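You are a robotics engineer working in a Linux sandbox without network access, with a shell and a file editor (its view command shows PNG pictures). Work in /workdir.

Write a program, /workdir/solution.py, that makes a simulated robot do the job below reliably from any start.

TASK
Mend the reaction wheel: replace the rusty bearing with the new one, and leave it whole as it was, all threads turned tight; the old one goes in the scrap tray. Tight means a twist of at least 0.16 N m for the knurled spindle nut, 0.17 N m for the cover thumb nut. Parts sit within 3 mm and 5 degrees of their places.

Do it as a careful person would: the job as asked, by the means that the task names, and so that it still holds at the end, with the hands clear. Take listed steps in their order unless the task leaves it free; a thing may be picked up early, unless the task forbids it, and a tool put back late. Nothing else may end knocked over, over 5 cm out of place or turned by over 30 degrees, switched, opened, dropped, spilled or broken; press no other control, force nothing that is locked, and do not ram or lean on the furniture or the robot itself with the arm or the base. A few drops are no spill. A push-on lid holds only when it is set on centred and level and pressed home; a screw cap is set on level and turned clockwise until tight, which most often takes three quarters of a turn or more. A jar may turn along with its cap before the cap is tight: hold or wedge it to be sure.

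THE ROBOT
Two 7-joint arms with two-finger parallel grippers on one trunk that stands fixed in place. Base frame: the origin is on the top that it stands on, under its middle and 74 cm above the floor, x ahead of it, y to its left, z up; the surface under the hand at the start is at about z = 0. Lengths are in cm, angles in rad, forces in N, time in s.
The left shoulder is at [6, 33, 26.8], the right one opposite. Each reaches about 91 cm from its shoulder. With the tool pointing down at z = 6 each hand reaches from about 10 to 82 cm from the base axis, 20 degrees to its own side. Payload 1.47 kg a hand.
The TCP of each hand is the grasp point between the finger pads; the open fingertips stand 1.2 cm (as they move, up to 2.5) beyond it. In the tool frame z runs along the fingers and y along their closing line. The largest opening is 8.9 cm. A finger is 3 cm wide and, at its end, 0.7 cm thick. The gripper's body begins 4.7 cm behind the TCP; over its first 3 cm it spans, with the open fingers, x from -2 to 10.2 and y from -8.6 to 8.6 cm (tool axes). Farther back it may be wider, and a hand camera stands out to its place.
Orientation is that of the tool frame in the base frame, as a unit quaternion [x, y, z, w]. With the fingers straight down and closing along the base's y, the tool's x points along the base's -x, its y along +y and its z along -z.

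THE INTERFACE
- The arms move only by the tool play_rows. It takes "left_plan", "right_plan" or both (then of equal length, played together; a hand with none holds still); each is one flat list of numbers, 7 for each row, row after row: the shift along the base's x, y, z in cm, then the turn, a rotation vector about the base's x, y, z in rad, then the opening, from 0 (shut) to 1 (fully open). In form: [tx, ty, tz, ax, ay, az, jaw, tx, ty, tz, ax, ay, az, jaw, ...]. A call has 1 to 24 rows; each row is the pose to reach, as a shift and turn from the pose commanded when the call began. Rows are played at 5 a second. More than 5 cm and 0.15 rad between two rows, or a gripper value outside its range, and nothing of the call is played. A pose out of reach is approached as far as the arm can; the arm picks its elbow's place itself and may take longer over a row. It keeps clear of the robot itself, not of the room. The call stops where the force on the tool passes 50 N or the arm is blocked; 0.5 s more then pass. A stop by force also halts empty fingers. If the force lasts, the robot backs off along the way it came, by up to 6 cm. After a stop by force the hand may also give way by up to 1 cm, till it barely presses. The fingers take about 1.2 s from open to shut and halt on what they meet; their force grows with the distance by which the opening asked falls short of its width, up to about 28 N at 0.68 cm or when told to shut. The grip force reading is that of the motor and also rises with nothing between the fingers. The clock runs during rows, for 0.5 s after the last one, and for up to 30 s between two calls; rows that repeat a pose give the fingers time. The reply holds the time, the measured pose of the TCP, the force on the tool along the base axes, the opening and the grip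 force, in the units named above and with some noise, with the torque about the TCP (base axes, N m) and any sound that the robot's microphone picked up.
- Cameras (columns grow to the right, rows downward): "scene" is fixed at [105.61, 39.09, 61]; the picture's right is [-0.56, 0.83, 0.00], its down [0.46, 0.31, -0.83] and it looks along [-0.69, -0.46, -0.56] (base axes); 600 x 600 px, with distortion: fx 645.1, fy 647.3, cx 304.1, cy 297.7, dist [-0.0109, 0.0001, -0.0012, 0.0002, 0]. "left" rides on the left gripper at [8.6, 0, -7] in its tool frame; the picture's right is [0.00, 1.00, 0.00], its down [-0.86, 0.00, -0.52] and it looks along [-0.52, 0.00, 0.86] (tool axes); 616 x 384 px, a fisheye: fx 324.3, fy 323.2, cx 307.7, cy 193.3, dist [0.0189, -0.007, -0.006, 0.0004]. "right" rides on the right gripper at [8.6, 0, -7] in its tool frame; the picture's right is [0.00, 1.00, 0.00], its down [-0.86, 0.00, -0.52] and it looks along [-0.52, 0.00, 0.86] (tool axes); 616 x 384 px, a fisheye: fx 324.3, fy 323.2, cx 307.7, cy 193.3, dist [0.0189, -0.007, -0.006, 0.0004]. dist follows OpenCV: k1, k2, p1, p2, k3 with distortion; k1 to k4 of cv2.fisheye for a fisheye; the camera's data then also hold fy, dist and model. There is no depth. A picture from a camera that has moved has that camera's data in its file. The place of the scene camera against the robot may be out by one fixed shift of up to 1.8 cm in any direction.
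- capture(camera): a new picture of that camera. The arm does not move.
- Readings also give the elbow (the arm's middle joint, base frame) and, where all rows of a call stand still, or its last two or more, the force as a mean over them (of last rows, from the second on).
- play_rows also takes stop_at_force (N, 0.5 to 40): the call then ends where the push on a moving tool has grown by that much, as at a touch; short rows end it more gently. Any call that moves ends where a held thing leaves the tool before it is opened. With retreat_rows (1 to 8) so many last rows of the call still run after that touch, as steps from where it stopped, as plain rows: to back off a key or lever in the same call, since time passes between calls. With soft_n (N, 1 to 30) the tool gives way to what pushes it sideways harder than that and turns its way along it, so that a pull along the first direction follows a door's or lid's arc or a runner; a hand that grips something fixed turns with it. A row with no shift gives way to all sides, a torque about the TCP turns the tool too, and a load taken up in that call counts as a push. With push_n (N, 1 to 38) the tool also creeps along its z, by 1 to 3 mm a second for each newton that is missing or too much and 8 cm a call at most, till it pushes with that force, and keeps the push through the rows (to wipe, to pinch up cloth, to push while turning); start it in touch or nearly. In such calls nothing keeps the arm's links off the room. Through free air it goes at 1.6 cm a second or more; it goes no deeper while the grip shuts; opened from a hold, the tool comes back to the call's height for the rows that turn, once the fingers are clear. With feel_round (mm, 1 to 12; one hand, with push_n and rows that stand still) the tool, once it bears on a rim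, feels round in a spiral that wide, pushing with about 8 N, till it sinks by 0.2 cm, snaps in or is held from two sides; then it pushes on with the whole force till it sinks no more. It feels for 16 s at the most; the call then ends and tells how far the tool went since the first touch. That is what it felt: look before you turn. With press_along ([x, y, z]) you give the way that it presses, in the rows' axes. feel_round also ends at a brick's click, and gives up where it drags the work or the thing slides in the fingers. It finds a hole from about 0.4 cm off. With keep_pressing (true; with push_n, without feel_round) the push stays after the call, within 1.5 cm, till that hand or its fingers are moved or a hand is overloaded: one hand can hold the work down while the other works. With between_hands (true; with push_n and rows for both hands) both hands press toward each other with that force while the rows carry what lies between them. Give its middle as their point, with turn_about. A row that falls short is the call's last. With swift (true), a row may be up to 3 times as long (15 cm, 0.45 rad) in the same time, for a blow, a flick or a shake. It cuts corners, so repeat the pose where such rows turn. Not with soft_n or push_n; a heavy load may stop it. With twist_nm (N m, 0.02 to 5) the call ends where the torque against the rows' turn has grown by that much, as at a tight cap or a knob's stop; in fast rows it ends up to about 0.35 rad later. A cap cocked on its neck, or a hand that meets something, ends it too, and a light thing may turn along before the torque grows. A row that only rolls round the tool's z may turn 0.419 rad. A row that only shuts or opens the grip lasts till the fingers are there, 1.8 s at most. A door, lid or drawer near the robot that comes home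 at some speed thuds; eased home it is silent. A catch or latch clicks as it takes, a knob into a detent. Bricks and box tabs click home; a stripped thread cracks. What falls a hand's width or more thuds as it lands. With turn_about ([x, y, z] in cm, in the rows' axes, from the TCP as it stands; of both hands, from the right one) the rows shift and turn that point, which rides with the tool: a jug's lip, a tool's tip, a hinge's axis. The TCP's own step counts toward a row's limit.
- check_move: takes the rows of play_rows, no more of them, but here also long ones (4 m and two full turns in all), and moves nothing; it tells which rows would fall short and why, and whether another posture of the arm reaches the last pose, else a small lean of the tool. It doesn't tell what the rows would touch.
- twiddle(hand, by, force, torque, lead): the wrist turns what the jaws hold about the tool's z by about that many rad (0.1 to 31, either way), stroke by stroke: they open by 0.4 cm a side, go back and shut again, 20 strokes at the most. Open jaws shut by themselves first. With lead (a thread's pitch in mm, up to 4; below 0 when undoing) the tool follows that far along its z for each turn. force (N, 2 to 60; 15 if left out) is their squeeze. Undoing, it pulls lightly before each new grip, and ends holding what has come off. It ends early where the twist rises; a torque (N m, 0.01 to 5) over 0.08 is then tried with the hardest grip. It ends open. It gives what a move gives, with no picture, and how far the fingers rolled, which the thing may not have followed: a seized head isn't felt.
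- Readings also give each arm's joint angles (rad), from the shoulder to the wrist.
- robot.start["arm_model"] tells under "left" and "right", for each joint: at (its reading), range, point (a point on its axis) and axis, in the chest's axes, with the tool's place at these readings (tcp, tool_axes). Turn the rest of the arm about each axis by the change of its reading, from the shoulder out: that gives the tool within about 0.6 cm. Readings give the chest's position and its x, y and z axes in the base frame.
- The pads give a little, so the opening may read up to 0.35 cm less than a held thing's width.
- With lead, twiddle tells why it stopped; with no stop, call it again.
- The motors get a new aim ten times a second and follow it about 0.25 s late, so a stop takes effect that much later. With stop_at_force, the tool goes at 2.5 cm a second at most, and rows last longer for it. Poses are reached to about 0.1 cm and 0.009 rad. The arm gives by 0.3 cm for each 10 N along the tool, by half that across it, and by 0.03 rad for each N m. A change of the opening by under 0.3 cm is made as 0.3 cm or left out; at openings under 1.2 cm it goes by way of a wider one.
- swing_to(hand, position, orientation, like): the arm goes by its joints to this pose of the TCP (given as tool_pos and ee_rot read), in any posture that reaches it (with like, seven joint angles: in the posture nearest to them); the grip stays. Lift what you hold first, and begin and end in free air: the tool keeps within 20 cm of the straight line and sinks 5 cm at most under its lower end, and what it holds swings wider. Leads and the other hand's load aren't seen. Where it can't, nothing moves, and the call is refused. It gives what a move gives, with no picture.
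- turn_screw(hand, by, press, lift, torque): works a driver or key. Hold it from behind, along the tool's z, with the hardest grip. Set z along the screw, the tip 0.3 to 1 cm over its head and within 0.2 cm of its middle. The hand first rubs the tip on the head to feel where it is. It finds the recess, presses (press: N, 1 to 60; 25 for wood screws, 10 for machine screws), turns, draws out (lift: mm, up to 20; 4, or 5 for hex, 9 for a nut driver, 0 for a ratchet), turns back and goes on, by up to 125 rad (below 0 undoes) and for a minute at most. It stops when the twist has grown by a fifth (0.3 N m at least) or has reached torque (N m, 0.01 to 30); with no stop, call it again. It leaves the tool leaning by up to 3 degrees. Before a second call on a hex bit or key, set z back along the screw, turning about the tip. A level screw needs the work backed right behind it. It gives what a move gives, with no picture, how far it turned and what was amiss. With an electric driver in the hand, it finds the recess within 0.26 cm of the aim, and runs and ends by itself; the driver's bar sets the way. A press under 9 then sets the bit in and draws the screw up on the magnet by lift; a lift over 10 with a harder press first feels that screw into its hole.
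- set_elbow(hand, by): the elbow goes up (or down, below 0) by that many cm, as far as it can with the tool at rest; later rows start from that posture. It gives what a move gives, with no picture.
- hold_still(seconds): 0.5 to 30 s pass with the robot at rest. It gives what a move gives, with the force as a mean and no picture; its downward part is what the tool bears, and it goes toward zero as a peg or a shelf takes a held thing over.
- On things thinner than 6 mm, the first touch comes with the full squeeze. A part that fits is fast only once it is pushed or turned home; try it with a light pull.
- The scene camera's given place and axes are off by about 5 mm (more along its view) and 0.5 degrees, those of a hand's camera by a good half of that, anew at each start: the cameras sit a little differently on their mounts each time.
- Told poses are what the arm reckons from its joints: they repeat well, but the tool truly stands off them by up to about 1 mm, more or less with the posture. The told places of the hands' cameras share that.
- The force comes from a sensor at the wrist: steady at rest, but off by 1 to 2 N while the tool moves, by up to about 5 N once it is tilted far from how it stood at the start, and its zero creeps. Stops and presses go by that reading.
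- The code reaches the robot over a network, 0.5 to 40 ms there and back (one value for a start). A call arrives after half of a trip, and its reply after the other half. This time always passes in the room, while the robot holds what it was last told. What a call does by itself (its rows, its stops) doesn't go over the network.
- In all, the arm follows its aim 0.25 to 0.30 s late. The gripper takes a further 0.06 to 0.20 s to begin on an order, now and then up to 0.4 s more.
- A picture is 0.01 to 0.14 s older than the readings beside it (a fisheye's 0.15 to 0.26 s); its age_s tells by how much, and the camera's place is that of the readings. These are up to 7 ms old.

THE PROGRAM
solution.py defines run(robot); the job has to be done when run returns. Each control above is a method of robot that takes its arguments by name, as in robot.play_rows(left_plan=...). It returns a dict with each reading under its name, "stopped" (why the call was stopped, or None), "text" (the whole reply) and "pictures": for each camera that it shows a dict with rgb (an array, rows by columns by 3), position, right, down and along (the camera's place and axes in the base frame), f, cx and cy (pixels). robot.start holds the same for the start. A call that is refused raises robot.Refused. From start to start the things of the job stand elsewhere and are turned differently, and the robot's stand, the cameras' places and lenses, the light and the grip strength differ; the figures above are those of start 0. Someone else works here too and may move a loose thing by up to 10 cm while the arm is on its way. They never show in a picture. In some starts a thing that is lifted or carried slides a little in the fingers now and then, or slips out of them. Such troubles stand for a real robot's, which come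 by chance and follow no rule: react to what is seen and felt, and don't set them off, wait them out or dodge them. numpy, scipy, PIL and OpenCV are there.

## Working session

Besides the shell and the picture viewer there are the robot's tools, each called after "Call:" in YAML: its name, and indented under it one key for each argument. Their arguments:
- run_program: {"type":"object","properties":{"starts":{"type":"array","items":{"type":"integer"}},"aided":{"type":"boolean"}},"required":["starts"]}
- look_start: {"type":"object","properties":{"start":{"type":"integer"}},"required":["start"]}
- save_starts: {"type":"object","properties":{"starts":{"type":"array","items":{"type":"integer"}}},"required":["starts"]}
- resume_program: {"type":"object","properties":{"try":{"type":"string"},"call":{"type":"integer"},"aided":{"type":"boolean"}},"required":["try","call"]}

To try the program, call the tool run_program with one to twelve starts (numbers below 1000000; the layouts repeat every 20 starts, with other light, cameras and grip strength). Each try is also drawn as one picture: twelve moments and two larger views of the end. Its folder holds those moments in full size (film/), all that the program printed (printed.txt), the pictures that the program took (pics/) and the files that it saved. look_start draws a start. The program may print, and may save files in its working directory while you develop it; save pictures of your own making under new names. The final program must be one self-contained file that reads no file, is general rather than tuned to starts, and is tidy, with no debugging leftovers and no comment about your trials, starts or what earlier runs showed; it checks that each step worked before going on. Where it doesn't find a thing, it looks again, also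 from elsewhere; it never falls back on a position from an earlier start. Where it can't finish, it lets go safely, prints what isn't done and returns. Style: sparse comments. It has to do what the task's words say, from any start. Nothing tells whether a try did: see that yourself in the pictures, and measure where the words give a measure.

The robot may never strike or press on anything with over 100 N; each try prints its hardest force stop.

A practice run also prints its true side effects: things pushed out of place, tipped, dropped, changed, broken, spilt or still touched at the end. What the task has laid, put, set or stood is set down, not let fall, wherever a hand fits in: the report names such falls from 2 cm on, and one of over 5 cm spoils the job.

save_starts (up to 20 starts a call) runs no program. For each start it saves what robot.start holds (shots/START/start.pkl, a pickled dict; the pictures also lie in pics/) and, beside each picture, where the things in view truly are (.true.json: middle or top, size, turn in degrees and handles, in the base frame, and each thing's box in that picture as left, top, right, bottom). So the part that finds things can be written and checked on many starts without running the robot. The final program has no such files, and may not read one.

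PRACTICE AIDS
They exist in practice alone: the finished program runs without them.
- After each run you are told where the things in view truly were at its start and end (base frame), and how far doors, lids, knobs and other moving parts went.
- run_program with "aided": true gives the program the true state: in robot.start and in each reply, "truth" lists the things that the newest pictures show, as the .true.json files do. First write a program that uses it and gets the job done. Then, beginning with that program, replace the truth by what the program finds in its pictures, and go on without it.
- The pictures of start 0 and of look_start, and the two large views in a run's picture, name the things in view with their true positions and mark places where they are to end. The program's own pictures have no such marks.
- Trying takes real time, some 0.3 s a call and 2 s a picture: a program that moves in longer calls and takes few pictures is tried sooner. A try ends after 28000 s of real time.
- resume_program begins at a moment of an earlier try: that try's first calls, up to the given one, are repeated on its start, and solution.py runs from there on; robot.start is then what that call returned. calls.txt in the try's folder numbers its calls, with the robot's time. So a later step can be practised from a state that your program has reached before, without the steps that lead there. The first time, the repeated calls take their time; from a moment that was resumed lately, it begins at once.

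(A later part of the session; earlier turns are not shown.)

```bash
cd /workdir; ls; wc -l src/*; cat src/a_head.py src/b_sight.py
```

```text
__pycache__
dev.py
geo.py
mont.py
pics
runs
shots
solution.py
src
start0
survey2.py
survey_test.py
t1.py
t2.py
t3.py
t4.py
t5.py
t6.py
t7.py
t8.py
tab.py
v
vd.py
   61 src/a_head.py
  167 src/b_sight.py
  202 src/c_survey.py
  160 src/d_parts.py
  207 src/e_arm.py
  130 src/f_room.py
  718 src/g_job.py
 1645 total
"""Replaces the bearing of the reaction wheel. Lengths in cm, angles in rad, forces in N."""
import itertools
import math
import re

import cv2
import numpy as np
from scipy import ndimage
from scipy.spatial.transform import Rotation

PI = math.pi
UP = np.array([0.0, 0.0, 1.0])
STUD_SPAN = 6.8
TRAY = (12.0, 9.0, 2.5)
TRAY_FLOOR = 0.4


class Trouble(Exception):
    """A step did not work."""


class Slipped(Trouble):
    """The held part left the fingers."""


def wrap(angle, period=2 * PI):
    return (angle + period / 2) % period - period / 2


def norm(v):
    return float(np.linalg.norm(v))


def turn(vector):
    return Rotation.from_rotvec(vector).as_matrix()


def about_z(angle):
    return turn([0.0, 0.0, angle])


def rotvec(matrix):
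    return Rotation.from_matrix(matrix).as_rotvec()


def ray(angle):
    return np.array([math.cos(angle), math.sin(angle), 0.0])


def bearing_of(v):
    return math.atan2(v[1], v[0])


def at(point, z):
    return np.array([point[0], point[1], z], float)


def gap(a, b):
    return math.hypot(a[0] - b[0], a[1] - b[1])


def finger_reach(width):
    """How far the fingertips stand beyond the TCP at this opening."""
    return 2.5 - 0.0165 * width ** 2


def sample(image, uv):
    """Bilinear look-up of an image at an array of pixel positions."""
    flat = uv.reshape(-1, 2).astype(np.float32)
    grid = np.resize(flat, (len(flat) // 1024 + 1, 1024, 2))
    out = cv2.remap(image, grid, None, cv2.INTER_LINEAR, borderMode=cv2.BORDER_REPLICATE)
    return out.reshape((-1,) + image.shape[2:])[:len(flat)].reshape(uv.shape[:-1] + image.shape[2:])


class Shot:
    """A hand camera picture. `mount` is that camera's shared pose correction (shift, turn)."""

    def __init__(self, picture, tool_place, tool_axes, width, mount):
        self.rgb = np.asarray(picture["rgb"])
        self.told_eye = np.array(picture["position"], float)
        self.axes = np.array([picture["right"], picture["down"], picture["along"]], float)
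        self.focus = np.array([picture["f"], picture["fy"]])
        self.middle = np.array([picture["cx"], picture["cy"]])
        self.dist = np.array(picture["dist"], float)
        self.tool_place, self.tool_axes, self.width, self.mount = tool_place, tool_axes, width, mount
        self.screen = None
        self.tone = cv2.GaussianBlur(np.log(self.rgb.astype(np.float32) + 15), (0, 0), 0.8)

    @property
    def eye(self):
        return self.told_eye + self.mount[:3] @ self.axes

    def project(self, points, mount=None):
        mount = self.mount if mount is None else mount
        q = ((points - self.told_eye) @ self.axes.T - mount[:3]) @ turn(mount[3:])
        off_axis = np.hypot(q[..., 0], q[..., 1]) + 1e-9
        angle = np.minimum(np.arctan2(off_axis, q[..., 2]), 1.4)
        bent = angle * np.polyval([*self.dist[::-1], 1.0], angle * angle)
        return self.middle + self.focus * q[..., :2] * (bent / off_axis)[..., None]

    def shows(self, points, uv):
        """Which points are inside the picture and not behind the fingers or the leaflet."""
        rows, cols = self.rgb.shape[:2]
        seen = (uv[..., 0] > 3) & (uv[..., 0] < cols - 4) & (uv[..., 1] > 3) & (uv[..., 1] < rows - 4)
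        low = seen & (uv[..., 1] > 0.5 * rows)
        eye = (self.eye - self.tool_place) @ self.tool_axes
        way = (points[low] - self.eye) @ self.tool_axes
        mirror = np.where(way[:, 1:2] < 0, [1, -1, 1], [1, 1, 1])
        eye, way = eye * mirror, way * mirror
        way[np.abs(way) < 1e-9] = 1e-9
        half, tip = self.width / 2, finger_reach(self.width)
        hidden = np.zeros(len(way), bool)
        for box in (((-1.6, half - 0.12, tip - 5.0), (1.6, half + 0.9, tip + 0.2)),
                    ((-1.7, half + 0.3, tip - 6.0), (1.7, half + 1.5, tip - 1.0)),
                    ((-2.0, half + 0.3, -8.0), (2.0, half + 2.2, tip - 4.0)),
                    ((-2.0, 1.2, -8.0), (2.0, 6.6, tip - 5.6))):
            ends = (np.array(box)[:, None] - eye) / way
            hidden |= ends.min(0).max(1) < np.minimum(ends.max(0).min(1), 1.0)
        seen[low] = ~hidden
        return seen & ~self.screen.hides(self.eye, points) if self.screen else seen

    def nearest_edges(self, uv, normals, reach):
        """Offset along each normal to the likeliest edge, and how clear that edge is (0 to 1)."""
        steps = np.arange(-reach - 1.5, reach + 1.6, 0.5)
        line = uv[:, None] + normals[:, None] * steps[:, None]
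        side = normals[:, None, ::-1] * [1, -1]
        left, mid, right = (sample(self.tone, line + side * k) for k in (-1.2, 0, 1.2))
        profile = (left + mid + right) / 3
        across = np.linalg.norm(profile[:, 4:] - profile[:, :-4], axis=2) / 2
        along = np.linalg.norm(left - right, axis=2)[:, 2:-2] / 2.4
        steps = steps[3:-3]
        before, here, after = across[:, :-2], across[:, 1:-1], across[:, 2:]
        clear = here ** 2 / (here ** 2 + 4 * along[:, 1:-1] ** 2 + 0.025 ** 2)
        merit = clear * here ** 0.4 * np.exp(-0.7 * (steps / reach) ** 2)
        merit[(here < before) | (here < after)] = 0
        pick = np.arange(len(uv)), merit.argmax(1)
        bend = np.minimum(before[pick] - 2 * here[pick] + after[pick], -1e-6)
        offset = steps[pick[1]] + np.clip(0.25 * (before[pick] - after[pick]) / bend, -0.25, 0.25)
        return offset, np.where(merit[pick] > 0, clear[pick], 0.0)


class Shape:
    """The edges of a thing in its own frame.

    solids: upright cylinders (x, y, radius, bottom, top); circles: (x, y, radius, z); lines: end pairs.
    """

    def __init__(self, solids=(), circles=(), lines=(), spacing=0.3):
        self.solids, self.circles, self.lines, self.spacing = list(solids), list(circles), list(lines), spacing

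    def line(self, a, b):
        a, b = np.array(a, float), np.array(b, float)
        count = max(2, round(norm(b - a) / self.spacing))
        share = (np.arange(count)[:, None] + 0.5) / count
        return a + (b - a) * share, np.tile((b - a) / norm(b - a), (count, 1))

    def circle(self, x, y, radius, z):
        angle = np.linspace(0, 2 * PI, int(np.clip(2 * PI * radius / self.spacing, 20, 72)), endpoint=False)
        cos, sin, nil = np.cos(angle), np.sin(angle), np.zeros_like(angle)
        return np.c_[x + radius * cos, y + radius * sin, nil + z], np.c_[-sin, cos, nil]

    def edges(self, eye):
        """Edge points and their directions, as far as the thing itself does not hide them."""
        pieces = [self.circle(*c) for c in self.circles] + [self.line(*ends) for ends in self.lines]
        points, ways = (np.concatenate(column) for column in zip(*pieces))
        sight = eye - points
        sight[np.abs(sight) < 1e-9] = 1e-9
        free = np.ones(len(points), bool)
        for x, y, radius, bottom, top in self.solids:
            span = np.sort((np.array([bottom + 0.04, top - 0.04]) - points[:, 2:]) / sight[:, 2:], axis=1)
            start, end = np.maximum(span[:, 0], 0), span[:, 1]
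            off, flat = points[:, :2] - (x, y), sight[:, :2]
            closest = np.clip(-(off * flat).sum(1) / (flat * flat).sum(1), start, end)
            free &= (end <= start) | (np.linalg.norm(off + flat * closest[:, None], axis=1) > radius - 0.02)
        return points[free], ways[free]


class Fit:
    """A shape's pose, fitted to the edges in some shots.

    leeway: how far the shift (3) and the turn (3) may stray from the guess; with 12 values the
    camera mount is fitted as well. `support` is the share of the visible edges that were found.
    """

    def __init__(self, shots, shape, place, axes, leeway, reaches=(5, 3, 2, 1.5)):
        self.guess = np.array(place, float), np.array(axes, float), shots[0].mount.copy()
        weight = 1 / np.maximum(leeway, 1e-4) ** 2
        state = np.zeros(len(weight))
        self.support, self.count = 0.0, 0
        for reach in reaches:
            pieces = [self.measure(shot, shape, state, reach) for shot in shots]
            slope, offset, clear = (np.concatenate(column) for column in zip(*pieces))
            if len(offset) < 12:
                break
            step = np.zeros_like(state)
            for scale in np.maximum(np.array([0.6, 0.4, 0.25, 0.2, 0.2]) * reach, 0.45):
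                trust = clear / (1 + ((offset - slope @ step) / scale) ** 2) ** 2 * 0.5
                step = np.linalg.solve(slope.T @ (slope * trust[:, None]) + np.diag(weight),
                                       slope.T @ (trust * offset) - weight * state)
            state += step
            self.support = float(np.mean(clear * (np.abs(offset - slope @ step) < 0.9)))
            self.count = len(offset)
        self.place, self.axes, self.mount = self.pose(state)
        self.yaw = bearing_of(self.axes[:, 0])
        self.tilt = math.acos(np.clip(self.axes[2, 2], -1, 1))

    def pose(self, state):
        place, axes, mount = self.guess
        return place + state[:3], turn(state[3:6]) @ axes, mount + state[6:] if len(state) > 6 else None

    def measure(self, shot, shape, state, reach):
        place, axes, mount = self.pose(state)
        local, ways = shape.edges((shot.eye - place) @ axes)
        points = place + local @ axes.T
        uv = shot.project(points, mount)
        seen = shot.shows(points, uv)
        local, ways, points, uv = local[seen], ways[seen], points[seen], uv[seen]
        if not len(uv):
            return np.zeros((0, len(state))), np.zeros(0), np.zeros(0)
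        normals = (shot.project(points + 0.01 * ways @ axes.T, mount) - uv)[:, ::-1] * [1, -1]
        normals /= np.linalg.norm(normals, axis=1, keepdims=True) + 1e-12
        slope = []
        for nudge in np.eye(len(state)) * 1e-4:
            place, axes, mount = self.pose(state + nudge)
            slope.append(((shot.project(place + local @ axes.T, mount) - uv) * normals).sum(1) / 1e-4)
        return (np.array(slope).T, *shot.nearest_edges(uv, normals, reach))
```

```bash
cd /workdir; cat src/c_survey.py src/d_parts.py
```

```text
def redness(tone):
    return np.clip((tone[..., 0] - tone[..., 1:].max(-1) - 0.35) / 0.35, 0, 1)


def blueness(tone):
    return np.clip((tone[..., 2] - tone[..., 0] - 0.15) / 0.35, 0, 1)


def yellowness(tone):
    return np.clip((tone[..., :2].min(-1) - tone[..., 2] - 0.5) / 0.35, 0, 1)


def paleness(tone):
    return np.clip((tone.min(-1) - 4.2) / 0.4, 0, 1) * np.clip((0.5 - np.ptp(tone, axis=-1)) / 0.2, 0, 1)


def tones(shot, points):
    uv = shot.project(points)
    return sample(shot.tone, uv), shot.shows(points, uv)


class Patch:
    """A square grid of level points, for looking at shots from straight above."""

    def __init__(self, centre, half, step):
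        line = np.arange(-half, half + step / 2, step)
        self.xy = np.stack(np.meshgrid(centre[0] + line, centre[1] + line), -1)
        self.step = step

    def points(self, z):
        return np.dstack([self.xy, np.full(self.xy.shape[:2], z)])

    def away(self, point):
        return np.linalg.norm(self.xy - np.asarray(point)[:2], axis=-1)

    def stencil(self, radius):
        line = np.arange(-round(radius / self.step), round(radius / self.step) + 1) * self.step
        return np.meshgrid(line, line)

    def mean(self, image, stencil):
        stencil = stencil.astype(np.float32)
        return cv2.filter2D(image.astype(np.float32), -1, stencil / stencil.sum(), borderType=cv2.BORDER_CONSTANT)

    def ring_mean(self, image, inner, outer):
        radius = np.hypot(*self.stencil(outer))
        return self.mean(image, (radius >= inner) & (radius <= outer))

    def agreed(self, shots, z, colour):
        """A colour's score at each point, averaged over the shots that show the point."""
        views = [tones(shot, self.points(z)) for shot in shots]
        return sum(colour(tone) * seen for tone, seen in views) / (sum(seen * 1.0 for _, seen in views) + 0.3)

    def peaks(self, score, apart, count, least):
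        score, found = score.copy(), []
        while len(found) < count and score.max() > least:
            spot = np.unravel_index(score.argmax(), score.shape)
            found.append((self.xy[spot], float(score[spot])))
            score[self.away(self.xy[spot]) < apart] = least
        return found


def spot_wheel(shots):
    """Rough centre and stud direction of the closed wheel: two red nuts, white cover, blue plate."""
    patch = Patch((25, 0), 70, 0.5)
    red = patch.peaks(patch.ring_mean(patch.agreed(shots, 7.0, redness), 0, 1.1), 3, 25, 0.08)
    plate = np.array([(x, y, 1.0) for x in (-7.8, -6.5, 6.5, 7.8) for y in (-5.6, -4.4, 4.4, 5.6)])
    lid = np.array([at(4 * ray(a), 5.6) for a in np.arange(12) * PI / 6])
    nuts = np.array([at(s * STUD_SPAN * ray(0) + 0.7 * ray(a), 7.2) for s in (1, -1) for a in range(6)])
    best, best_score = None, 0.2
    for (a, _), (b, _) in itertools.combinations(red, 2):
        if abs(gap(a, b) - 2 * STUD_SPAN) > 1.6:
            continue
        centre, yaw = at((a + b) / 2, 0), bearing_of(a - b)
        scores = []
        for shot in shots:
            score = 1.0
            for points, colour in ((plate, blueness), (lid, paleness), (nuts, redness)):
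                tone, seen = tones(shot, centre + points @ about_z(yaw).T)
                score *= np.mean(colour(tone) * seen)
            scores.append(score)
        score = np.mean(sorted(scores)[-2:]) ** 0.5
        if score > best_score:
            best, best_score = (centre, yaw), score
    return best


def spot_tray(shots, near, span):
    """Centre and long direction of the yellow tray, or None."""
    patch = Patch(near, span + 9, 0.4 if span > 20 else 0.25)
    yellow = patch.agreed(shots, TRAY[2] - 0.7, yellowness)
    x, y = patch.stencil(9.5)
    best, best_score = None, 0.35
    for yaw in np.arange(0, PI, PI / 36):
        out = np.maximum(np.abs(x * math.cos(yaw) + y * math.sin(yaw)) - TRAY[0] / 2,
                         np.abs(y * math.cos(yaw) - x * math.sin(yaw)) - TRAY[1] / 2)
        rim = np.minimum(patch.mean(yellow, out < 0), patch.mean(yellow, np.abs(out + 0.7) < 0.7))
        score = (rim - 0.6 * patch.mean(yellow, np.abs(out - 0.9) < 0.7)) * (patch.away(near) < span)
        for place, value in patch.peaks(score, 1, 1, best_score):
            best, best_score = (at(place, 0), yaw), value
    return best


def spot_blue_rings(shots, near, span):
    """Places on the table that look like the new bearing's blue seal, likeliest first."""
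    patch = Patch(near, span, 0.3)
    total, views = 0.0, 0.5
    for shot in shots:
        tone, seen = tones(shot, patch.points(1.4))
        blue = blueness(tone)
        ring = patch.ring_mean(blue, 0.6, 1.35) - 1.5 * patch.ring_mean(blue, 2.0, 3.0)
        total = total + ndimage.maximum_filter(np.maximum(ring, 0) * seen, 3)
        views = views + seen
    return patch.peaks(ndimage.gaussian_filter(total / views, 1), 4, 4, 0.06)


class Leaflet:
    """The leaflet on its easel; `foot` is the middle of its front edge and `back` the way it leans."""

    WIDTH, DEPTH, HEIGHT, LEAN = 42.0, 19.6, 26.5, PI / 6
    # Darkness of the print along some lines, by their distance up the sheet; one digit per cm.
    PRINT = {23.5: "00235541000000111100000000000000000000000",
             21.0: "14788888753444655544202455541000014442000",
             18.5: "00012456302333333333333444444223322332333",
             16.0: "00000000002444434444200000000012223333222",
             13.0: "24100011223510001267200000000011111111111",
             9.5: "00112221000032000000014432222116775446772",
             7.0: "01443334321132221232157887887426632222573",
             4.5: "12344444311234444441100011122126875456773",
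             2.2: "11111111111111111111111111111111111111111"}

    def __init__(self, foot, back):
        self.foot, self.back = foot, back

    def distance(self, points):
        deep, side, z = np.moveaxis((points - self.foot) @ about_z(self.back), -1, 0)
        front = z * math.sin(self.LEAN) - deep * math.cos(self.LEAN)
        profile = np.maximum(np.maximum(front, z - self.HEIGHT), deep - self.DEPTH)
        beside = np.abs(side) - self.WIDTH / 2
        return np.hypot(np.maximum(profile, 0), np.maximum(beside, 0)) + np.minimum(np.maximum(profile, beside), 0)

    def hides(self, eye, points):
        """Which points are seen only through the sheet or lie on the easel's foot."""
        frame = about_z(self.back)
        eye, points = (eye - self.foot) @ frame, (points - self.foot) @ frame
        facing = np.array([-math.cos(self.LEAN), 0, math.sin(self.LEAN)])
        share = (eye @ facing) / ((eye - points) @ facing + 1e-9)
        hit = eye + (points - eye) * share[..., None]
        through = (share > 0) & (share < 1) & (np.abs(hit[..., 1]) < self.WIDTH / 2) & (hit[..., 2] < self.HEIGHT)
        return through | ((np.abs(points[..., 1]) < self.WIDTH / 2) & (np.abs(points[..., 0] - self.DEPTH / 2) < self.DEPTH / 2))

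    @classmethod
    def match(cls, shots, centre, back, depths, span):
        """Best likeness to the print, and its foot, among sheets that lean one way."""
        ink = -np.array([[float(c) for c in line] for line in cls.PRINT.values()], np.float32)
        across = np.arange(-span - 20, span + 21)
        depth, up, side = np.meshgrid(depths, list(cls.PRINT), across, indexing="ij")
        points = centre + np.stack([depth + up * math.sin(cls.LEAN), -side, up * math.cos(cls.LEAN)], -1) @ about_z(back).T
        facing = about_z(back) @ (-math.cos(cls.LEAN), 0, math.sin(cls.LEAN))
        shift = np.arange(len(across))[:, None] - np.arange(2 * span + 1)
        inside = ((shift >= 0) & (shift < ink.shape[1])) * np.ones((len(ink), 1, 1), np.float32)
        slid = (ink[:, np.clip(shift, 0, ink.shape[1] - 1)] * inside).reshape(-1, 2 * span + 1)
        inside = inside.reshape(slid.shape)
        total, weight = 0.0, 0.6 * ink.size
        for shot in shots:
            tone, seen = tones(shot, points)
            sight = shot.eye - points
            seen = (seen & (sight @ facing > 0.25 * np.linalg.norm(sight, axis=-1))).reshape(len(depths), -1) * 1.0
            grey = tone.mean(-1).reshape(seen.shape) * seen
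            count, greys, inks = seen @ inside + 1e-6, grey @ inside, seen @ slid
            spread = ((grey * grey) @ inside - greys ** 2 / count + 0.01 * count) * (seen @ slid ** 2 - inks ** 2 / count + count)
            total = total + (grey @ slid - greys * inks / count) / np.sqrt(spread) * count
            weight = weight + count
        score = total / weight
        i, j = np.unravel_index(score.argmax(), score.shape)
        return float(score[i, j]), centre + about_z(back) @ (depths[i], span - j, 0), back

    @classmethod
    def spot(cls, shots, centre, backs):
        _, foot, back = max((cls.match(shots, centre, b, np.arange(6, 33, 1.5), 22) for b in backs), key=lambda m: m[0])
        score, foot, back = max((cls.match(shots, foot, back + b, np.arange(-2, 2.1, 0.5), 3)
                                 for b in np.arange(-0.1, 0.11, 0.02)), key=lambda m: m[0])
        return cls(foot, back) if score > 0.3 else None


def bare_table(shots, patch, centre):
    """Which points of the patch are plain table top, as told by their colour and lack of edges."""
    for_bare = against = 0
    for shot in shots:
        tone, seen = tones(shot, patch.points(0.0))
        tint = tone[..., ::2] - tone[..., 1:2]
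        smooth = cv2.GaussianBlur(tone, (0, 0), 0.25 / patch.step)
        edge = np.hypot(*np.gradient(smooth, patch.step, axis=(0, 1))).max(-1)
        sure = seen & (np.abs(patch.away(centre) - 18) < 7) & (edge < 0.05)
        if sure.sum() * patch.step ** 2 < 100:
            continue
        seen &= patch.away(shot.eye) < 1.3 * shot.eye[2]
        plain = (np.linalg.norm(tint - np.median(tint[sure], axis=0), axis=-1) < 0.2) & (edge < 0.16)
        for_bare = for_bare + (seen & plain)
        against = against + (seen & ~plain)
    return np.broadcast_to(for_bare > 0.7 * against, patch.xy.shape[:2])


def outline(corners, z):
    return [((*a, z), (*b, z)) for a, b in zip(corners, corners[1:] + corners[:1])]


def round_shape(solids, circles):
    return Shape([(0, 0, *s) for s in solids], [(0, 0, *c) for c in circles], spacing=0.2)


EITHER = (1, -1)
WHEEL = Shape(
    solids=[(0, 0, 5.38, 0, 5.55), (0, 0, 2.25, 5.5, 8.5)]
    + [(s * STUD_SPAN, 0, 1.15, 6.3, 7.55) for s in EITHER]
    + [(s * x, 0, 1.35, 0, 5.55) for s in EITHER for x in (5.8, 6.9)],
    circles=[(0, 0, 5.43, 5.55), (0, 0, 2.3, 8.55)]
    + [(s * STUD_SPAN, 0, r, 7.6) for s in EITHER for r in (1.16, 0.315)]
    + [(s * 8.21, t * 5.7, 0.21, 1.05) for s in EITHER for t in EITHER],
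    lines=outline([(8.97, 6.52), (-8.97, 6.52), (-8.97, -6.52), (8.97, -6.52)], 0.97))


class Part:
    """A loose part. Heights count from its underside; `place` is the middle of that underside."""

    pitch = 0.0
    keyed = False

    def __init__(self):
        self.place, self.axes, self.seat = None, np.eye(3), None
        self.seated = False

    def face(self):
        """Points on top of the part that have its colour."""
        radius, z = self.colour_ring
        return np.array([at(radius * ray(a), z) for a in np.arange(16) * PI / 8])


class ThumbNut(Part):
    name, radius, height, width, grip = "thumb nut", 1.2, 2.0, 2.35, 2.95
    seat_z, entry_z, start_z, pitch = 5.6, 6.8, 6.2, 0.1
    shape = round_shape([(1.15, 0.7, 2.0)], [(1.16, 2.0), (0.315, 2.0)])
    colour_ring = (0.8, 2.0)

    @staticmethod
    def colour(tone):
        return np.clip((tone[..., 0] - tone[..., 1:].max(-1) - 0.05) / 0.4, 0, 1) ** 0.5 * (
            tone[..., 1] - tone[..., 2] < 0.5 * (tone[..., 0] - tone[..., 1]))


class SpindleNut(Part):
    name, radius, height, width, grip = "spindle nut", 1.4, 1.5, 2.77, 2.65
    seat_z, entry_z, start_z, pitch = 6.25, 7.3, 7.15, 0.15
    shape = round_shape([(1.35, 0, 1.5)], [(1.36, 1.5), (0.52, 1.5)])
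    colour_ring = (0.95, 1.5)

    @staticmethod
    def colour(tone):
        return np.clip((0.6 - np.ptp(tone, axis=-1)) / 0.2, 0, 1)


class Cover(Part):
    name, radius, height, width, grip = "cover", 7.9, 3.3, 4.95, 3.0
    seat_z, entry_z, keyed = 5.2, 6.8, True
    shape = Shape(
        solids=[(0, 0, 2.3, 0.4, 3.3)] + [(s * 5.6, 0, 1.0, 0, 0.45) for s in EITHER],
        circles=[(0, 0, 5.43, 0.35), (0, 0, 2.3, 3.35)] + [(s * STUD_SPAN, 0, 0.38, 0.38) for s in EITHER],
        lines=[line for s in EITHER for line in outline([(s * 5.5, 1), (s * 7.9, 1), (s * 7.9, -1), (s * 5.5, -1)], 0.35)[:3]],
        spacing=0.2)
    colour_ring = (4.0, 0.4)
    colour = staticmethod(paleness)


class Flywheel(Part):
    name, radius, height, width, grip = "flywheel", 4.5, 3.1, 3.59, 4.25
    seat_z, entry_z = 3.15, 7.3
    shape = round_shape([(1.78, 1.6, 3.1)], [(4.48, 1.6), (1.78, 3.1), (0.55, 3.1)])
    colour_ring = (3.2, 1.6)

    @staticmethod
    def colour(tone):
        return np.clip((tone[..., 0] - tone[..., 2] - 0.3) / 0.4, 0, 1)


class Bearing(Part):
    radius, height, width, grip = 1.6, 1.4, 3.19, 2.6
    seat_z, entry_z = 3.0, 7.3
    shape = round_shape([(1.55, 0, 1.4)], [(1.58, 1.4), (1.35, 1.4), (0.82, 1.4), (0.55, 1.4)])
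    colour_ring = (1.08, 1.4)


class NewBearing(Bearing):
    name = "new bearing"
    colour = staticmethod(blueness)


class OldBearing(Bearing):
    name = "rusty bearing"
    colour_ring = (1.5, 1.3)

    @staticmethod
    def colour(tone):
        return np.clip((tone[..., 0] - tone[..., 1]) / 0.15, 0, 1) * (1 - redness(tone) * 0.6)


def colour_share(shots, part, place, axes):
    views = [tones(shot, place + part.face() @ axes.T) for shot in shots]
    return sum((part.colour(tone) * seen).sum() for tone, seen in views) / (sum(seen.sum() for _, seen in views) + 1)


def ring_score(shot, part, patch, base):
    """How well the edges round each point of the patch match the part's circles."""
    circles = [(radius, z) for x, y, radius, z in part.shape.circles if x == y == 0]
    total = 0.0
    for z in {z for _, z in circles}:
        tone, seen = tones(shot, patch.points(base + z))
        down, right = np.gradient(cv2.GaussianBlur(tone, (0, 0), 0.7), patch.step, axis=(0, 1))
        xx, yy, xy = (right * right).sum(-1), (down * down).sum(-1), (right * down).sum(-1)
        scale = seen / (xx + yy + 0.3)
        radii = [r for r, height in circles if height == z]
        x, y = patch.stencil(max(radii) + 2 * patch.step)
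        far = np.hypot(x, y) + 1e-9
        rings = [np.maximum(1 - np.abs(far - r) / patch.step, 0) for r in radii]
        ring = sum(r / r.sum() for r in rings) / far ** 2
        for image, kernel in ((xx - yy, x * x - y * y), (2 * xy, 2 * x * y)):
            total = total + cv2.filter2D((image * scale).astype(np.float32), -1, (ring * kernel).astype(np.float32))
    return total / len(circles)


def best_turn(shots, part, place):
    """The direction of the cover's ears."""
    if not part.keyed:
        return np.eye(3)
    ear = np.array([(s * x, y, 0.4) for s in EITHER for x in (6.0, 6.5, 7.0, 7.5) for y in (-0.7, 0.7, -1.4, 1.4)])
    inside = np.abs(ear[:, 1]) < 1

    def contrast(yaw):
        total = 0.0
        for shot in shots:
            tone, seen = (v.reshape((-1, 2, 2) + v.shape[1:]) for v in tones(shot, place + ear @ about_z(yaw).T))
            total += (np.clip(tone[:, 0, :, 2] - tone[:, 1, :, 2], -0.3, 0.3) * seen.all(1)).sum()
        return total

    return about_z(max(np.arange(0, PI, 0.025), key=contrast))


def find_part(shots, part, near, span, bases=(0.0,), allowed=None, tilt=0.0, lift=0.05):
    """The fit of a part standing at one of the given heights within `span` of a point, or None."""
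    patch = Patch(near, span + part.radius, 0.1 if span < 9 and part.radius < 2 else 0.14)
    options = []
    for base in bases:
        score = sum(ring_score(shot, part, patch, base) for shot in shots) / len(shots)
        radius, z = part.colour_ring
        tint = patch.ring_mean(patch.agreed(shots, base + z, part.colour), radius - 0.15, radius + 0.15)
        score = score * np.minimum(tint / 0.5, 1) * (patch.away(near) <= span)
        options += [(value, at(xy, base)) for xy, value in patch.peaks(score, 1.0, 4, 0.08)]
    options = [place for _, place in sorted(options, key=lambda o: -o[0]) if allowed is None or allowed(place)]
    fits = [Fit(shots, part.shape, place, best_turn(shots, part, place), [0.3, 0.3, lift, tilt, tilt, 0.1 * part.keyed],
                (4, 3, 2, 1.5) if part.radius > 2 else (2.5, 2, 1.5)) for place in options[:4]]
    fits = [f for f in fits if f.support > 0.4 and f.count > 25 and colour_share(shots, part, f.place, f.axes) > 0.35]
    return max(fits, key=lambda f: f.support, default=None)
```

```bash
cd /workdir; cat src/e_arm.py src/f_room.py
```

```text
class Pose:
    """A tool pose: the TCP, the camera side's direction (not wrapped), and a lean of the fingers that way."""

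    def __init__(self, place, heading, lean=0.0):
        self.place, self.heading, self.lean = np.array(place, float), heading, lean

    @property
    def axes(self):
        return about_z(self.heading) @ turn([0, -self.lean, 0]) @ np.diag([1.0, -1.0, -1.0])

    def raised(self, by):
        return Pose(self.place + by * UP, self.heading, self.lean)

    def at_height(self, z):
        return Pose(at(self.place, z), self.heading, self.lean)

    def rolled_to(self, heading):
        return Pose(self.place, heading, self.lean)

    def toward(self, other, step=4.0, swing=0.13, pivot=None):
        """Rows from here to the other pose: straight, or curving round a pivot."""
        a, b = (np.array([*p.place, p.heading, p.lean]) for p in (self, other))
        length, angle = norm(b[:3] - a[:3]), norm(b[3:] - a[3:])
        if pivot is not None:
            for q in a, b:
                q[:2] = gap(q, pivot), bearing_of(q[:2] - pivot[:2])
            length = norm([b[0] - a[0], max(a[0], b[0]) * (b[1] - a[1]), b[2] - a[2]])
        count = max(1, math.ceil(max(length / step, angle / swing) - 1e-6))
        rows = [a + (b - a) * (i + 1) / count for i in range(count)]
        return [Pose(q[:3] if pivot is None else at(pivot + q[0] * ray(q[1]), q[2]), q[3], q[4]) for q in rows]


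class Load:
    """A held part and its pose in the tool frame."""

    def __init__(self, part, arm):
        self.part = part
        self.note(arm, part.place, part.axes)
        self.first_offset = self.offset

    def note(self, arm, place, axes):
        self.offset, self.axes = (place - arm.place) @ arm.axes, arm.axes.T @ axes

    @property
    def lean(self):
        """The lean of the tool at which the part is level."""
        lean = math.atan2(self.axes[0, 2], -self.axes[2, 2])
        return lean if abs(lean) > 0.02 else 0.0

    def pose_for(self, place, heading, lean=None):
        pose = Pose(place, heading, self.lean if lean is None else lean)
        pose.place = pose.place - pose.axes @ self.offset
        return pose

    def heading_for(self, yaw):
        return yaw - bearing_of(Pose(UP, 0, self.lean).axes @ self.axes[:, 0])


class Arm:
    OPEN = 8.88

    def __init__(self, robot, name):
        self.robot, self.name = robot, name
        self.side = 1 if name == "left" else -1
        self.shoulder = np.array([6.0, 33.0 * self.side, 26.8])
        self.mount, self.calibrated = np.zeros(6), False
        self.opening, self.load = self.OPEN, None
        self.read(robot.start)
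        self.aim_at_reading()

    def read(self, reply):
        def value(key):
            return reply[f"{self.name}_{key}"]

        self.place, self.axes = np.array(value("tool_pos")), Rotation.from_quat(value("ee_rot")).as_matrix()
        self.force = np.array(reply.get(f"{self.name}_mean force", value("wrist_force")))
        self.width, self.elbow = value("grip_width"), np.array(value("elbow"))
        self.roll = self.side * value("joint angles")[6]

    def aim_at_reading(self):
        guess = self.azimuth(self.place) + self.roll
        heading = guess + wrap(bearing_of(self.axes[:, 1]) + PI / 2 - guess)
        self.pose = Pose(self.place, heading, math.atan2(self.axes[:, 2] @ ray(heading), -self.axes[2, 2]))
        self.aim_place, self.aim_axes = self.place, self.axes

    def azimuth(self, point):
        return bearing_of(np.asarray(point)[:2] - self.shoulder[:2])

    def polar(self, radius, azimuth, z, roll=0.0):
        return Pose(at(self.shoulder + radius * ray(azimuth), z), azimuth + roll)

    def wrist(self, pose):
        fingers, out = pose.axes[:, 2], ray(self.azimuth(pose.place))
        return pose.place - 24.7 * fingers - 7.6 * (out - (out @ fingers) * fingers)

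    def in_range(self, pose):
        wrist = self.wrist(pose) - self.shoulder
        return norm(wrist) < 62.5 and wrist @ ray(self.azimuth(pose.place)) > 11.5

    def forearm(self, pose):
        """Points along the forearm, with the elbow taken to stand high."""
        wrist = self.wrist(pose)
        way = wrist - self.shoulder
        span = min(norm(way), 64.0)
        rise = math.acos(np.clip((29.8 ** 2 + span ** 2 - 35.1 ** 2) / (2 * 29.8 * span), -1, 1))
        rise += math.atan2(way[2], math.hypot(way[0], way[1]))
        elbow = self.shoulder + 29.8 * (math.cos(rise) * ray(bearing_of(way)) + math.sin(rise) * UP)
        return wrist + (elbow - wrist) * np.array([[0.0], [0.2], [0.4], [0.7]])

    def plan(self, poses, openings):
        rows, before = [], np.zeros(3)
        for pose, opening in zip(poses, openings):
            swing = rotvec(pose.axes @ self.aim_axes.T)
            other_way = swing * (1 - 2 * PI / max(norm(swing), 1e-9))
            before = min(swing, other_way, key=lambda v: norm(v - before)) if norm(swing) > 0.1 else swing
            rows += [*(pose.place - self.aim_place), *before, min(opening / self.OPEN, 1.0)]
        return [float(v) for v in rows]

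    def can_follow(self, poses):
        poses = poses[::-1][::len(poses) // 20 + 1][::-1]
        try:
            reply = self.robot.check_move(**{f"{self.name}_plan": self.plan(poses, [self.opening] * len(poses))})
        except self.robot.Refused:
            return False
        return "fall short" not in reply["text"]

    def play(self, poses, openings=None, **options):
        """Goes through the poses. Returns whether a stop that the options asked for ended it."""
        openings = openings or [self.opening] * len(poses)
        for i in range(0, len(poses), 24):
            rows = slice(i, i + 24)
            reply = self.robot.play_rows(**{f"{self.name}_plan": self.plan(poses[rows], openings[rows])}, **options)
            if self.played(reply, poses[rows], openings[rows][-1], "push_n" in options):
                return True
        return False

    def played(self, reply, poses, opening, pressed=False):
        start, stop = self.pose, reply["stopped"] or ""
        fell_short = "out of reach" in reply["text"]
        self.read(reply)
        self.opening = opening
        if "on the row's line" in stop:
            way = poses[-1].place - start.place
            place = start.place + way * ((self.place - start.place) @ way) / (way @ way)
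            self.pose = Pose(place, start.heading, start.lean)
            self.aim_place = place
        elif stop or fell_short or pressed:
            self.aim_at_reading()
        else:
            self.pose = poses[-1]
            self.aim_place, self.aim_axes = self.pose.place, self.pose.axes
        if self.load and opening == 0 and self.width < self.load.part.width - 1.0:
            part, self.load = self.load.part, None
            part.place, part.seated = at(self.place, 0), False
            raise Slipped(f"the {part.name} slipped out of the fingers")
        if fell_short or "passed its limit" in stop or "blocked" in stop:
            raise Trouble(f"the {self.name} arm did not get through: {stop or 'out of reach'}")
        return bool(stop)

    def go(self, pose, step=4.0, rest=0):
        self.play(self.pose.toward(pose, step) + [pose] * rest)

    def settle(self, pose, within=0.04):
        """Goes to the pose and trims away what the readings show to be left over."""
        self.go(pose, 2.5, rest=1)
        for _ in range(3):
            miss, twist = pose.place - self.place, rotvec(pose.axes @ self.axes.T)
            if norm(miss * (1, 1, 0.4)) < within and norm(twist) < 0.007:
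                break
            self.aim_place, self.aim_axes = self.aim_place - 0.8 * miss, turn(-0.8 * twist) @ self.aim_axes
            self.play([pose, pose])

    def feel_to(self, z, force, step=0.2):
        """Moves straight up or down to a height; returns whether it met resistance first."""
        return self.play(self.pose.toward(self.pose.at_height(z), step), stop_at_force=force)

    def set_opening(self, opening):
        self.play([self.pose], [opening])

    def rest(self):
        self.play([self.pose] * 3)
        return self.force

    def look(self):
        reply = self.robot.capture(camera=self.name)
        self.read(reply)
        return Shot(reply["pictures"][self.name], self.place, self.axes, self.width, self.mount)

    def raise_elbow(self):
        if self.elbow[2] < self.forearm(self.pose)[-1, 2] - 6:
            try:
                self.read(self.robot.set_elbow(hand=self.name, by=25))
            except self.robot.Refused:
                pass


def play_together(robot, paths):
    for i in range(0, max(map(len, paths.values())), 24):
        rows = {arm: (path + path[-1:] * 200)[i:min(i + 24, max(map(len, paths.values())))] for arm, path in paths.items()}
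        reply = robot.play_rows(**{f"{arm.name}_plan": arm.plan(poses, [arm.opening] * 24) for arm, poses in rows.items()})
        for arm in rows:
            arm.read(reply)
            arm.aim_at_reading()
        for arm, poses in rows.items():
            arm.played(reply, poses, arm.opening)


def beyond(a, b):
    """Signed distance to a corner, from the signed distances to its two faces."""
    return np.hypot(np.maximum(a, 0), np.maximum(b, 0)) + np.minimum(np.maximum(a, b), 0)


class Block:
    """An upright box with rounded corners that stands on the table."""

    def __init__(self, centre, top, radius=0.0, half=(0.0, 0.0), yaw=0.0):
        self.centre, self.top, self.radius, self.half, self.frame = at(centre, 0), top, radius, half, about_z(yaw)

    def distance(self, points):
        x, y, z = np.moveaxis((points - self.centre) @ self.frame, -1, 0)
        return beyond(beyond(np.abs(x) - self.half[0], np.abs(y) - self.half[1]) - self.radius, z - self.top)


ROBOT_BLOCKS = [Block((0, 0), 8, 4.8), Block((0, 0), 11, 1.0, (7, 1.5)), Block((-3, 0), 70, 1.8, (3, 0)),
                Block((6, 33), 3, 6.5), Block((6, -33), 3, 6.5), Block((6, 33), 32, 4.8), Block((6, -33), 32, 4.8)]


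def hand_balls(width):
    """Balls (x, y, z, radius) in the tool frame that fill the hand."""
    half, tip = width / 2, finger_reach(width)
    finger = [(x, half + 0.45, tip - 0.55, 0.6) for x in (-0.9, 0, 0.9)]
    finger += [(x, half + 0.7, tip - 2.2, 0.95) for x in (-0.7, 0.7)]
    finger += [(0, half + 1.2, tip - 4.5, 1.7), (0, half + 1.9, -5.8, 2.2)]
    body = [(0, 0, -7.2, 2.6), (8.3, 0, -7.3, 2.7), (8.6, 0, -9.5, 2.8), (5, 0, -12, 2.5),
            (0, 0, -11.5, 4.6), (0, 0, -17, 5.5), (0, 0, -23, 5.5)]
    return np.array([(x, s * y, z, r) for x, y, z, r in finger for s in EITHER] + body)


class Room:
    """What is known to stand on the table."""

    def __init__(self, parts):
        self.parts = parts
        self.wheel, self.wheel_yaw, self.tray, self.tray_yaw, self.leaflet = None, 0.0, None, 0.0, None

    def wheel_blocks(self):
        if self.wheel is None:
            return []
        return [Block(self.wheel, 1.4, 0, (9, 6.5), self.wheel_yaw), Block(self.wheel, 5.3, 5.4),
                Block(self.wheel, 5.3, 0, (7.9, 1.0), self.wheel_yaw), Block(self.wheel, 7.3, 0.6),
                *(Block(self.wheel + s * STUD_SPAN * ray(self.wheel_yaw), 6.8, 0.4) for s in EITHER)]

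    @staticmethod
    def part_blocks(part):
        z = part.place[2]
        if isinstance(part, Cover):
            ears = Block(part.place, z + 0.5, 0, (7.9, 1.0), bearing_of(part.axes[:, 0]))
            return [ears, Block(part.place, z + 0.5, 5.4), Block(part.place, z + part.height, 2.5)]
        if isinstance(part, Flywheel):
            return [Block(part.place, z + 1.6, part.radius), Block(part.place, z + part.height, 1.8)]
        return [Block(part.place, z + part.height, part.radius)]

    def obstacles(self, without=()):
        """`without` may name parts, and "wheel" for the wheel with all that sits on it."""
        found = ROBOT_BLOCKS + ([self.leaflet] if self.leaflet else [])
        if "wheel" not in without:
            found += self.wheel_blocks()
        if self.tray is not None:
            found += [Block(self.tray + (TRAY[i] / 2 - 0.15) * s * ray(self.tray_yaw + i * PI / 2), TRAY[2], 0,
                            (0.15, TRAY[1 - i] / 2), self.tray_yaw + i * PI / 2) for i in (0, 1) for s in EITHER]
        for part in self.parts:
            if part.place is not None and part not in without and not (part.seated and "wheel" in without):
                found += self.part_blocks(part)
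        return found

    def in_tray(self, place):
        return (np.abs((place - self.tray) @ about_z(self.tray_yaw))[:2] < np.array(TRAY[:2]) / 2 - 1.0).all()

    def clearances(self, arm, poses, width, without=()):
        """The gap between the hand with its load and the nearest obstacle, for each pose."""
        balls = hand_balls(width)
        if arm.load:
            part, without = arm.load.part, [*without, arm.load.part]
            rim = [at((part.radius - 0.4) * k * ray(a), 0.4) for a in np.arange(16) * PI / 8 for k in (0.5, 1)]
            balls = np.vstack([balls, np.c_[arm.load.offset + np.array(rim) @ arm.load.axes.T, [0.4] * len(rim)]])
        points = np.array([pose.place + balls[:, :3] @ pose.axes.T for pose in poses])
        gaps = np.min([(o.distance(points) - balls[:, 3]).min(1) for o in self.obstacles(without)], axis=0)
        if self.leaflet:
            gaps = np.minimum(gaps, self.leaflet.distance(np.array([arm.forearm(p) for p in poses])).min(1) - 5.5)
        return gaps

    def route(self, arm, goal, without=()):
        """Rows that take the hand up, across and down to the goal, as low as is safe; or None."""
        start = arm.pose
        width = arm.width if arm.load else arm.opening
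        ends = self.clearances(arm, [start, goal], width, without)
        step = 3.0 if arm.load else 4.2
        vias = [None] if self.wheel is None else [None, self.wheel]
        options = []
        for lift, via, pivot, turning in itertools.product((0, 2.5, 5, 9, 15, 24), vias, (None, arm.shoulder), (0, 1, 2)):
            z = max(start.place[2], goal.place[2]) + lift
            a, b = start.at_height(z), goal.at_height(z)
            first = Pose(a.place, arm.azimuth(a.place) + b.heading - arm.azimuth(b.place), a.lean)
            last = Pose(b.place, arm.azimuth(b.place) + a.heading - arm.azimuth(a.place), b.lean)
            stops = [[a, b], [a, first, b], [a, last, b]][turning]
            if via is not None:
                stops = [a, Pose(at(via, z), arm.azimuth(via) + (first, last)[turning % 2].heading
                                 - arm.azimuth((first, last)[turning % 2].place)), b]
            cost = lift + 3 * (via is not None) + 0.3 * (pivot is not None) + 0.6 * (turning > 0)
            options.append((cost, [start] + stops + [goal], pivot))
        checks = 0
        for _, stops, pivot in sorted(options, key=lambda o: o[0]):
            legs = [(p, q) for p, q in zip(stops, stops[1:])
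                    if norm(q.place - p.place) + abs(q.heading - p.heading) + abs(q.lean - p.lean) > 1e-6]
            fine = [start] + [r for p, q in legs for r in p.toward(q, 1.5, 0.15, pivot)]
            needed = np.full(len(fine), 1.5)
            for end, margin in zip((start, goal), ends):
                near = np.array([gap(p.place, end.place) < 3 for p in fine])
                needed[near] = np.minimum(needed[near], margin - 0.2)
            between = [p for p in fine if min(norm(p.place - start.place), norm(p.place - goal.place)) > 2]
            if not all(map(arm.in_range, between)) and arm.in_range(start) and arm.in_range(goal):
                continue
            if (self.clearances(arm, fine, width, without) < needed).any():
                continue
            rows = []
            for p, q in legs:
                rolling = norm(q.place - p.place) + abs(q.lean) + abs(p.lean) < 1e-6 and not arm.load
                rows += [p] * (not rows and rolling) + p.toward(q, step, 0.4 if rolling else 0.13, pivot) + [q]
            rows = rows or [goal]
            if arm.can_follow(rows):
                return rows
            checks += 1
            if checks > 5:
                break
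        return None
```

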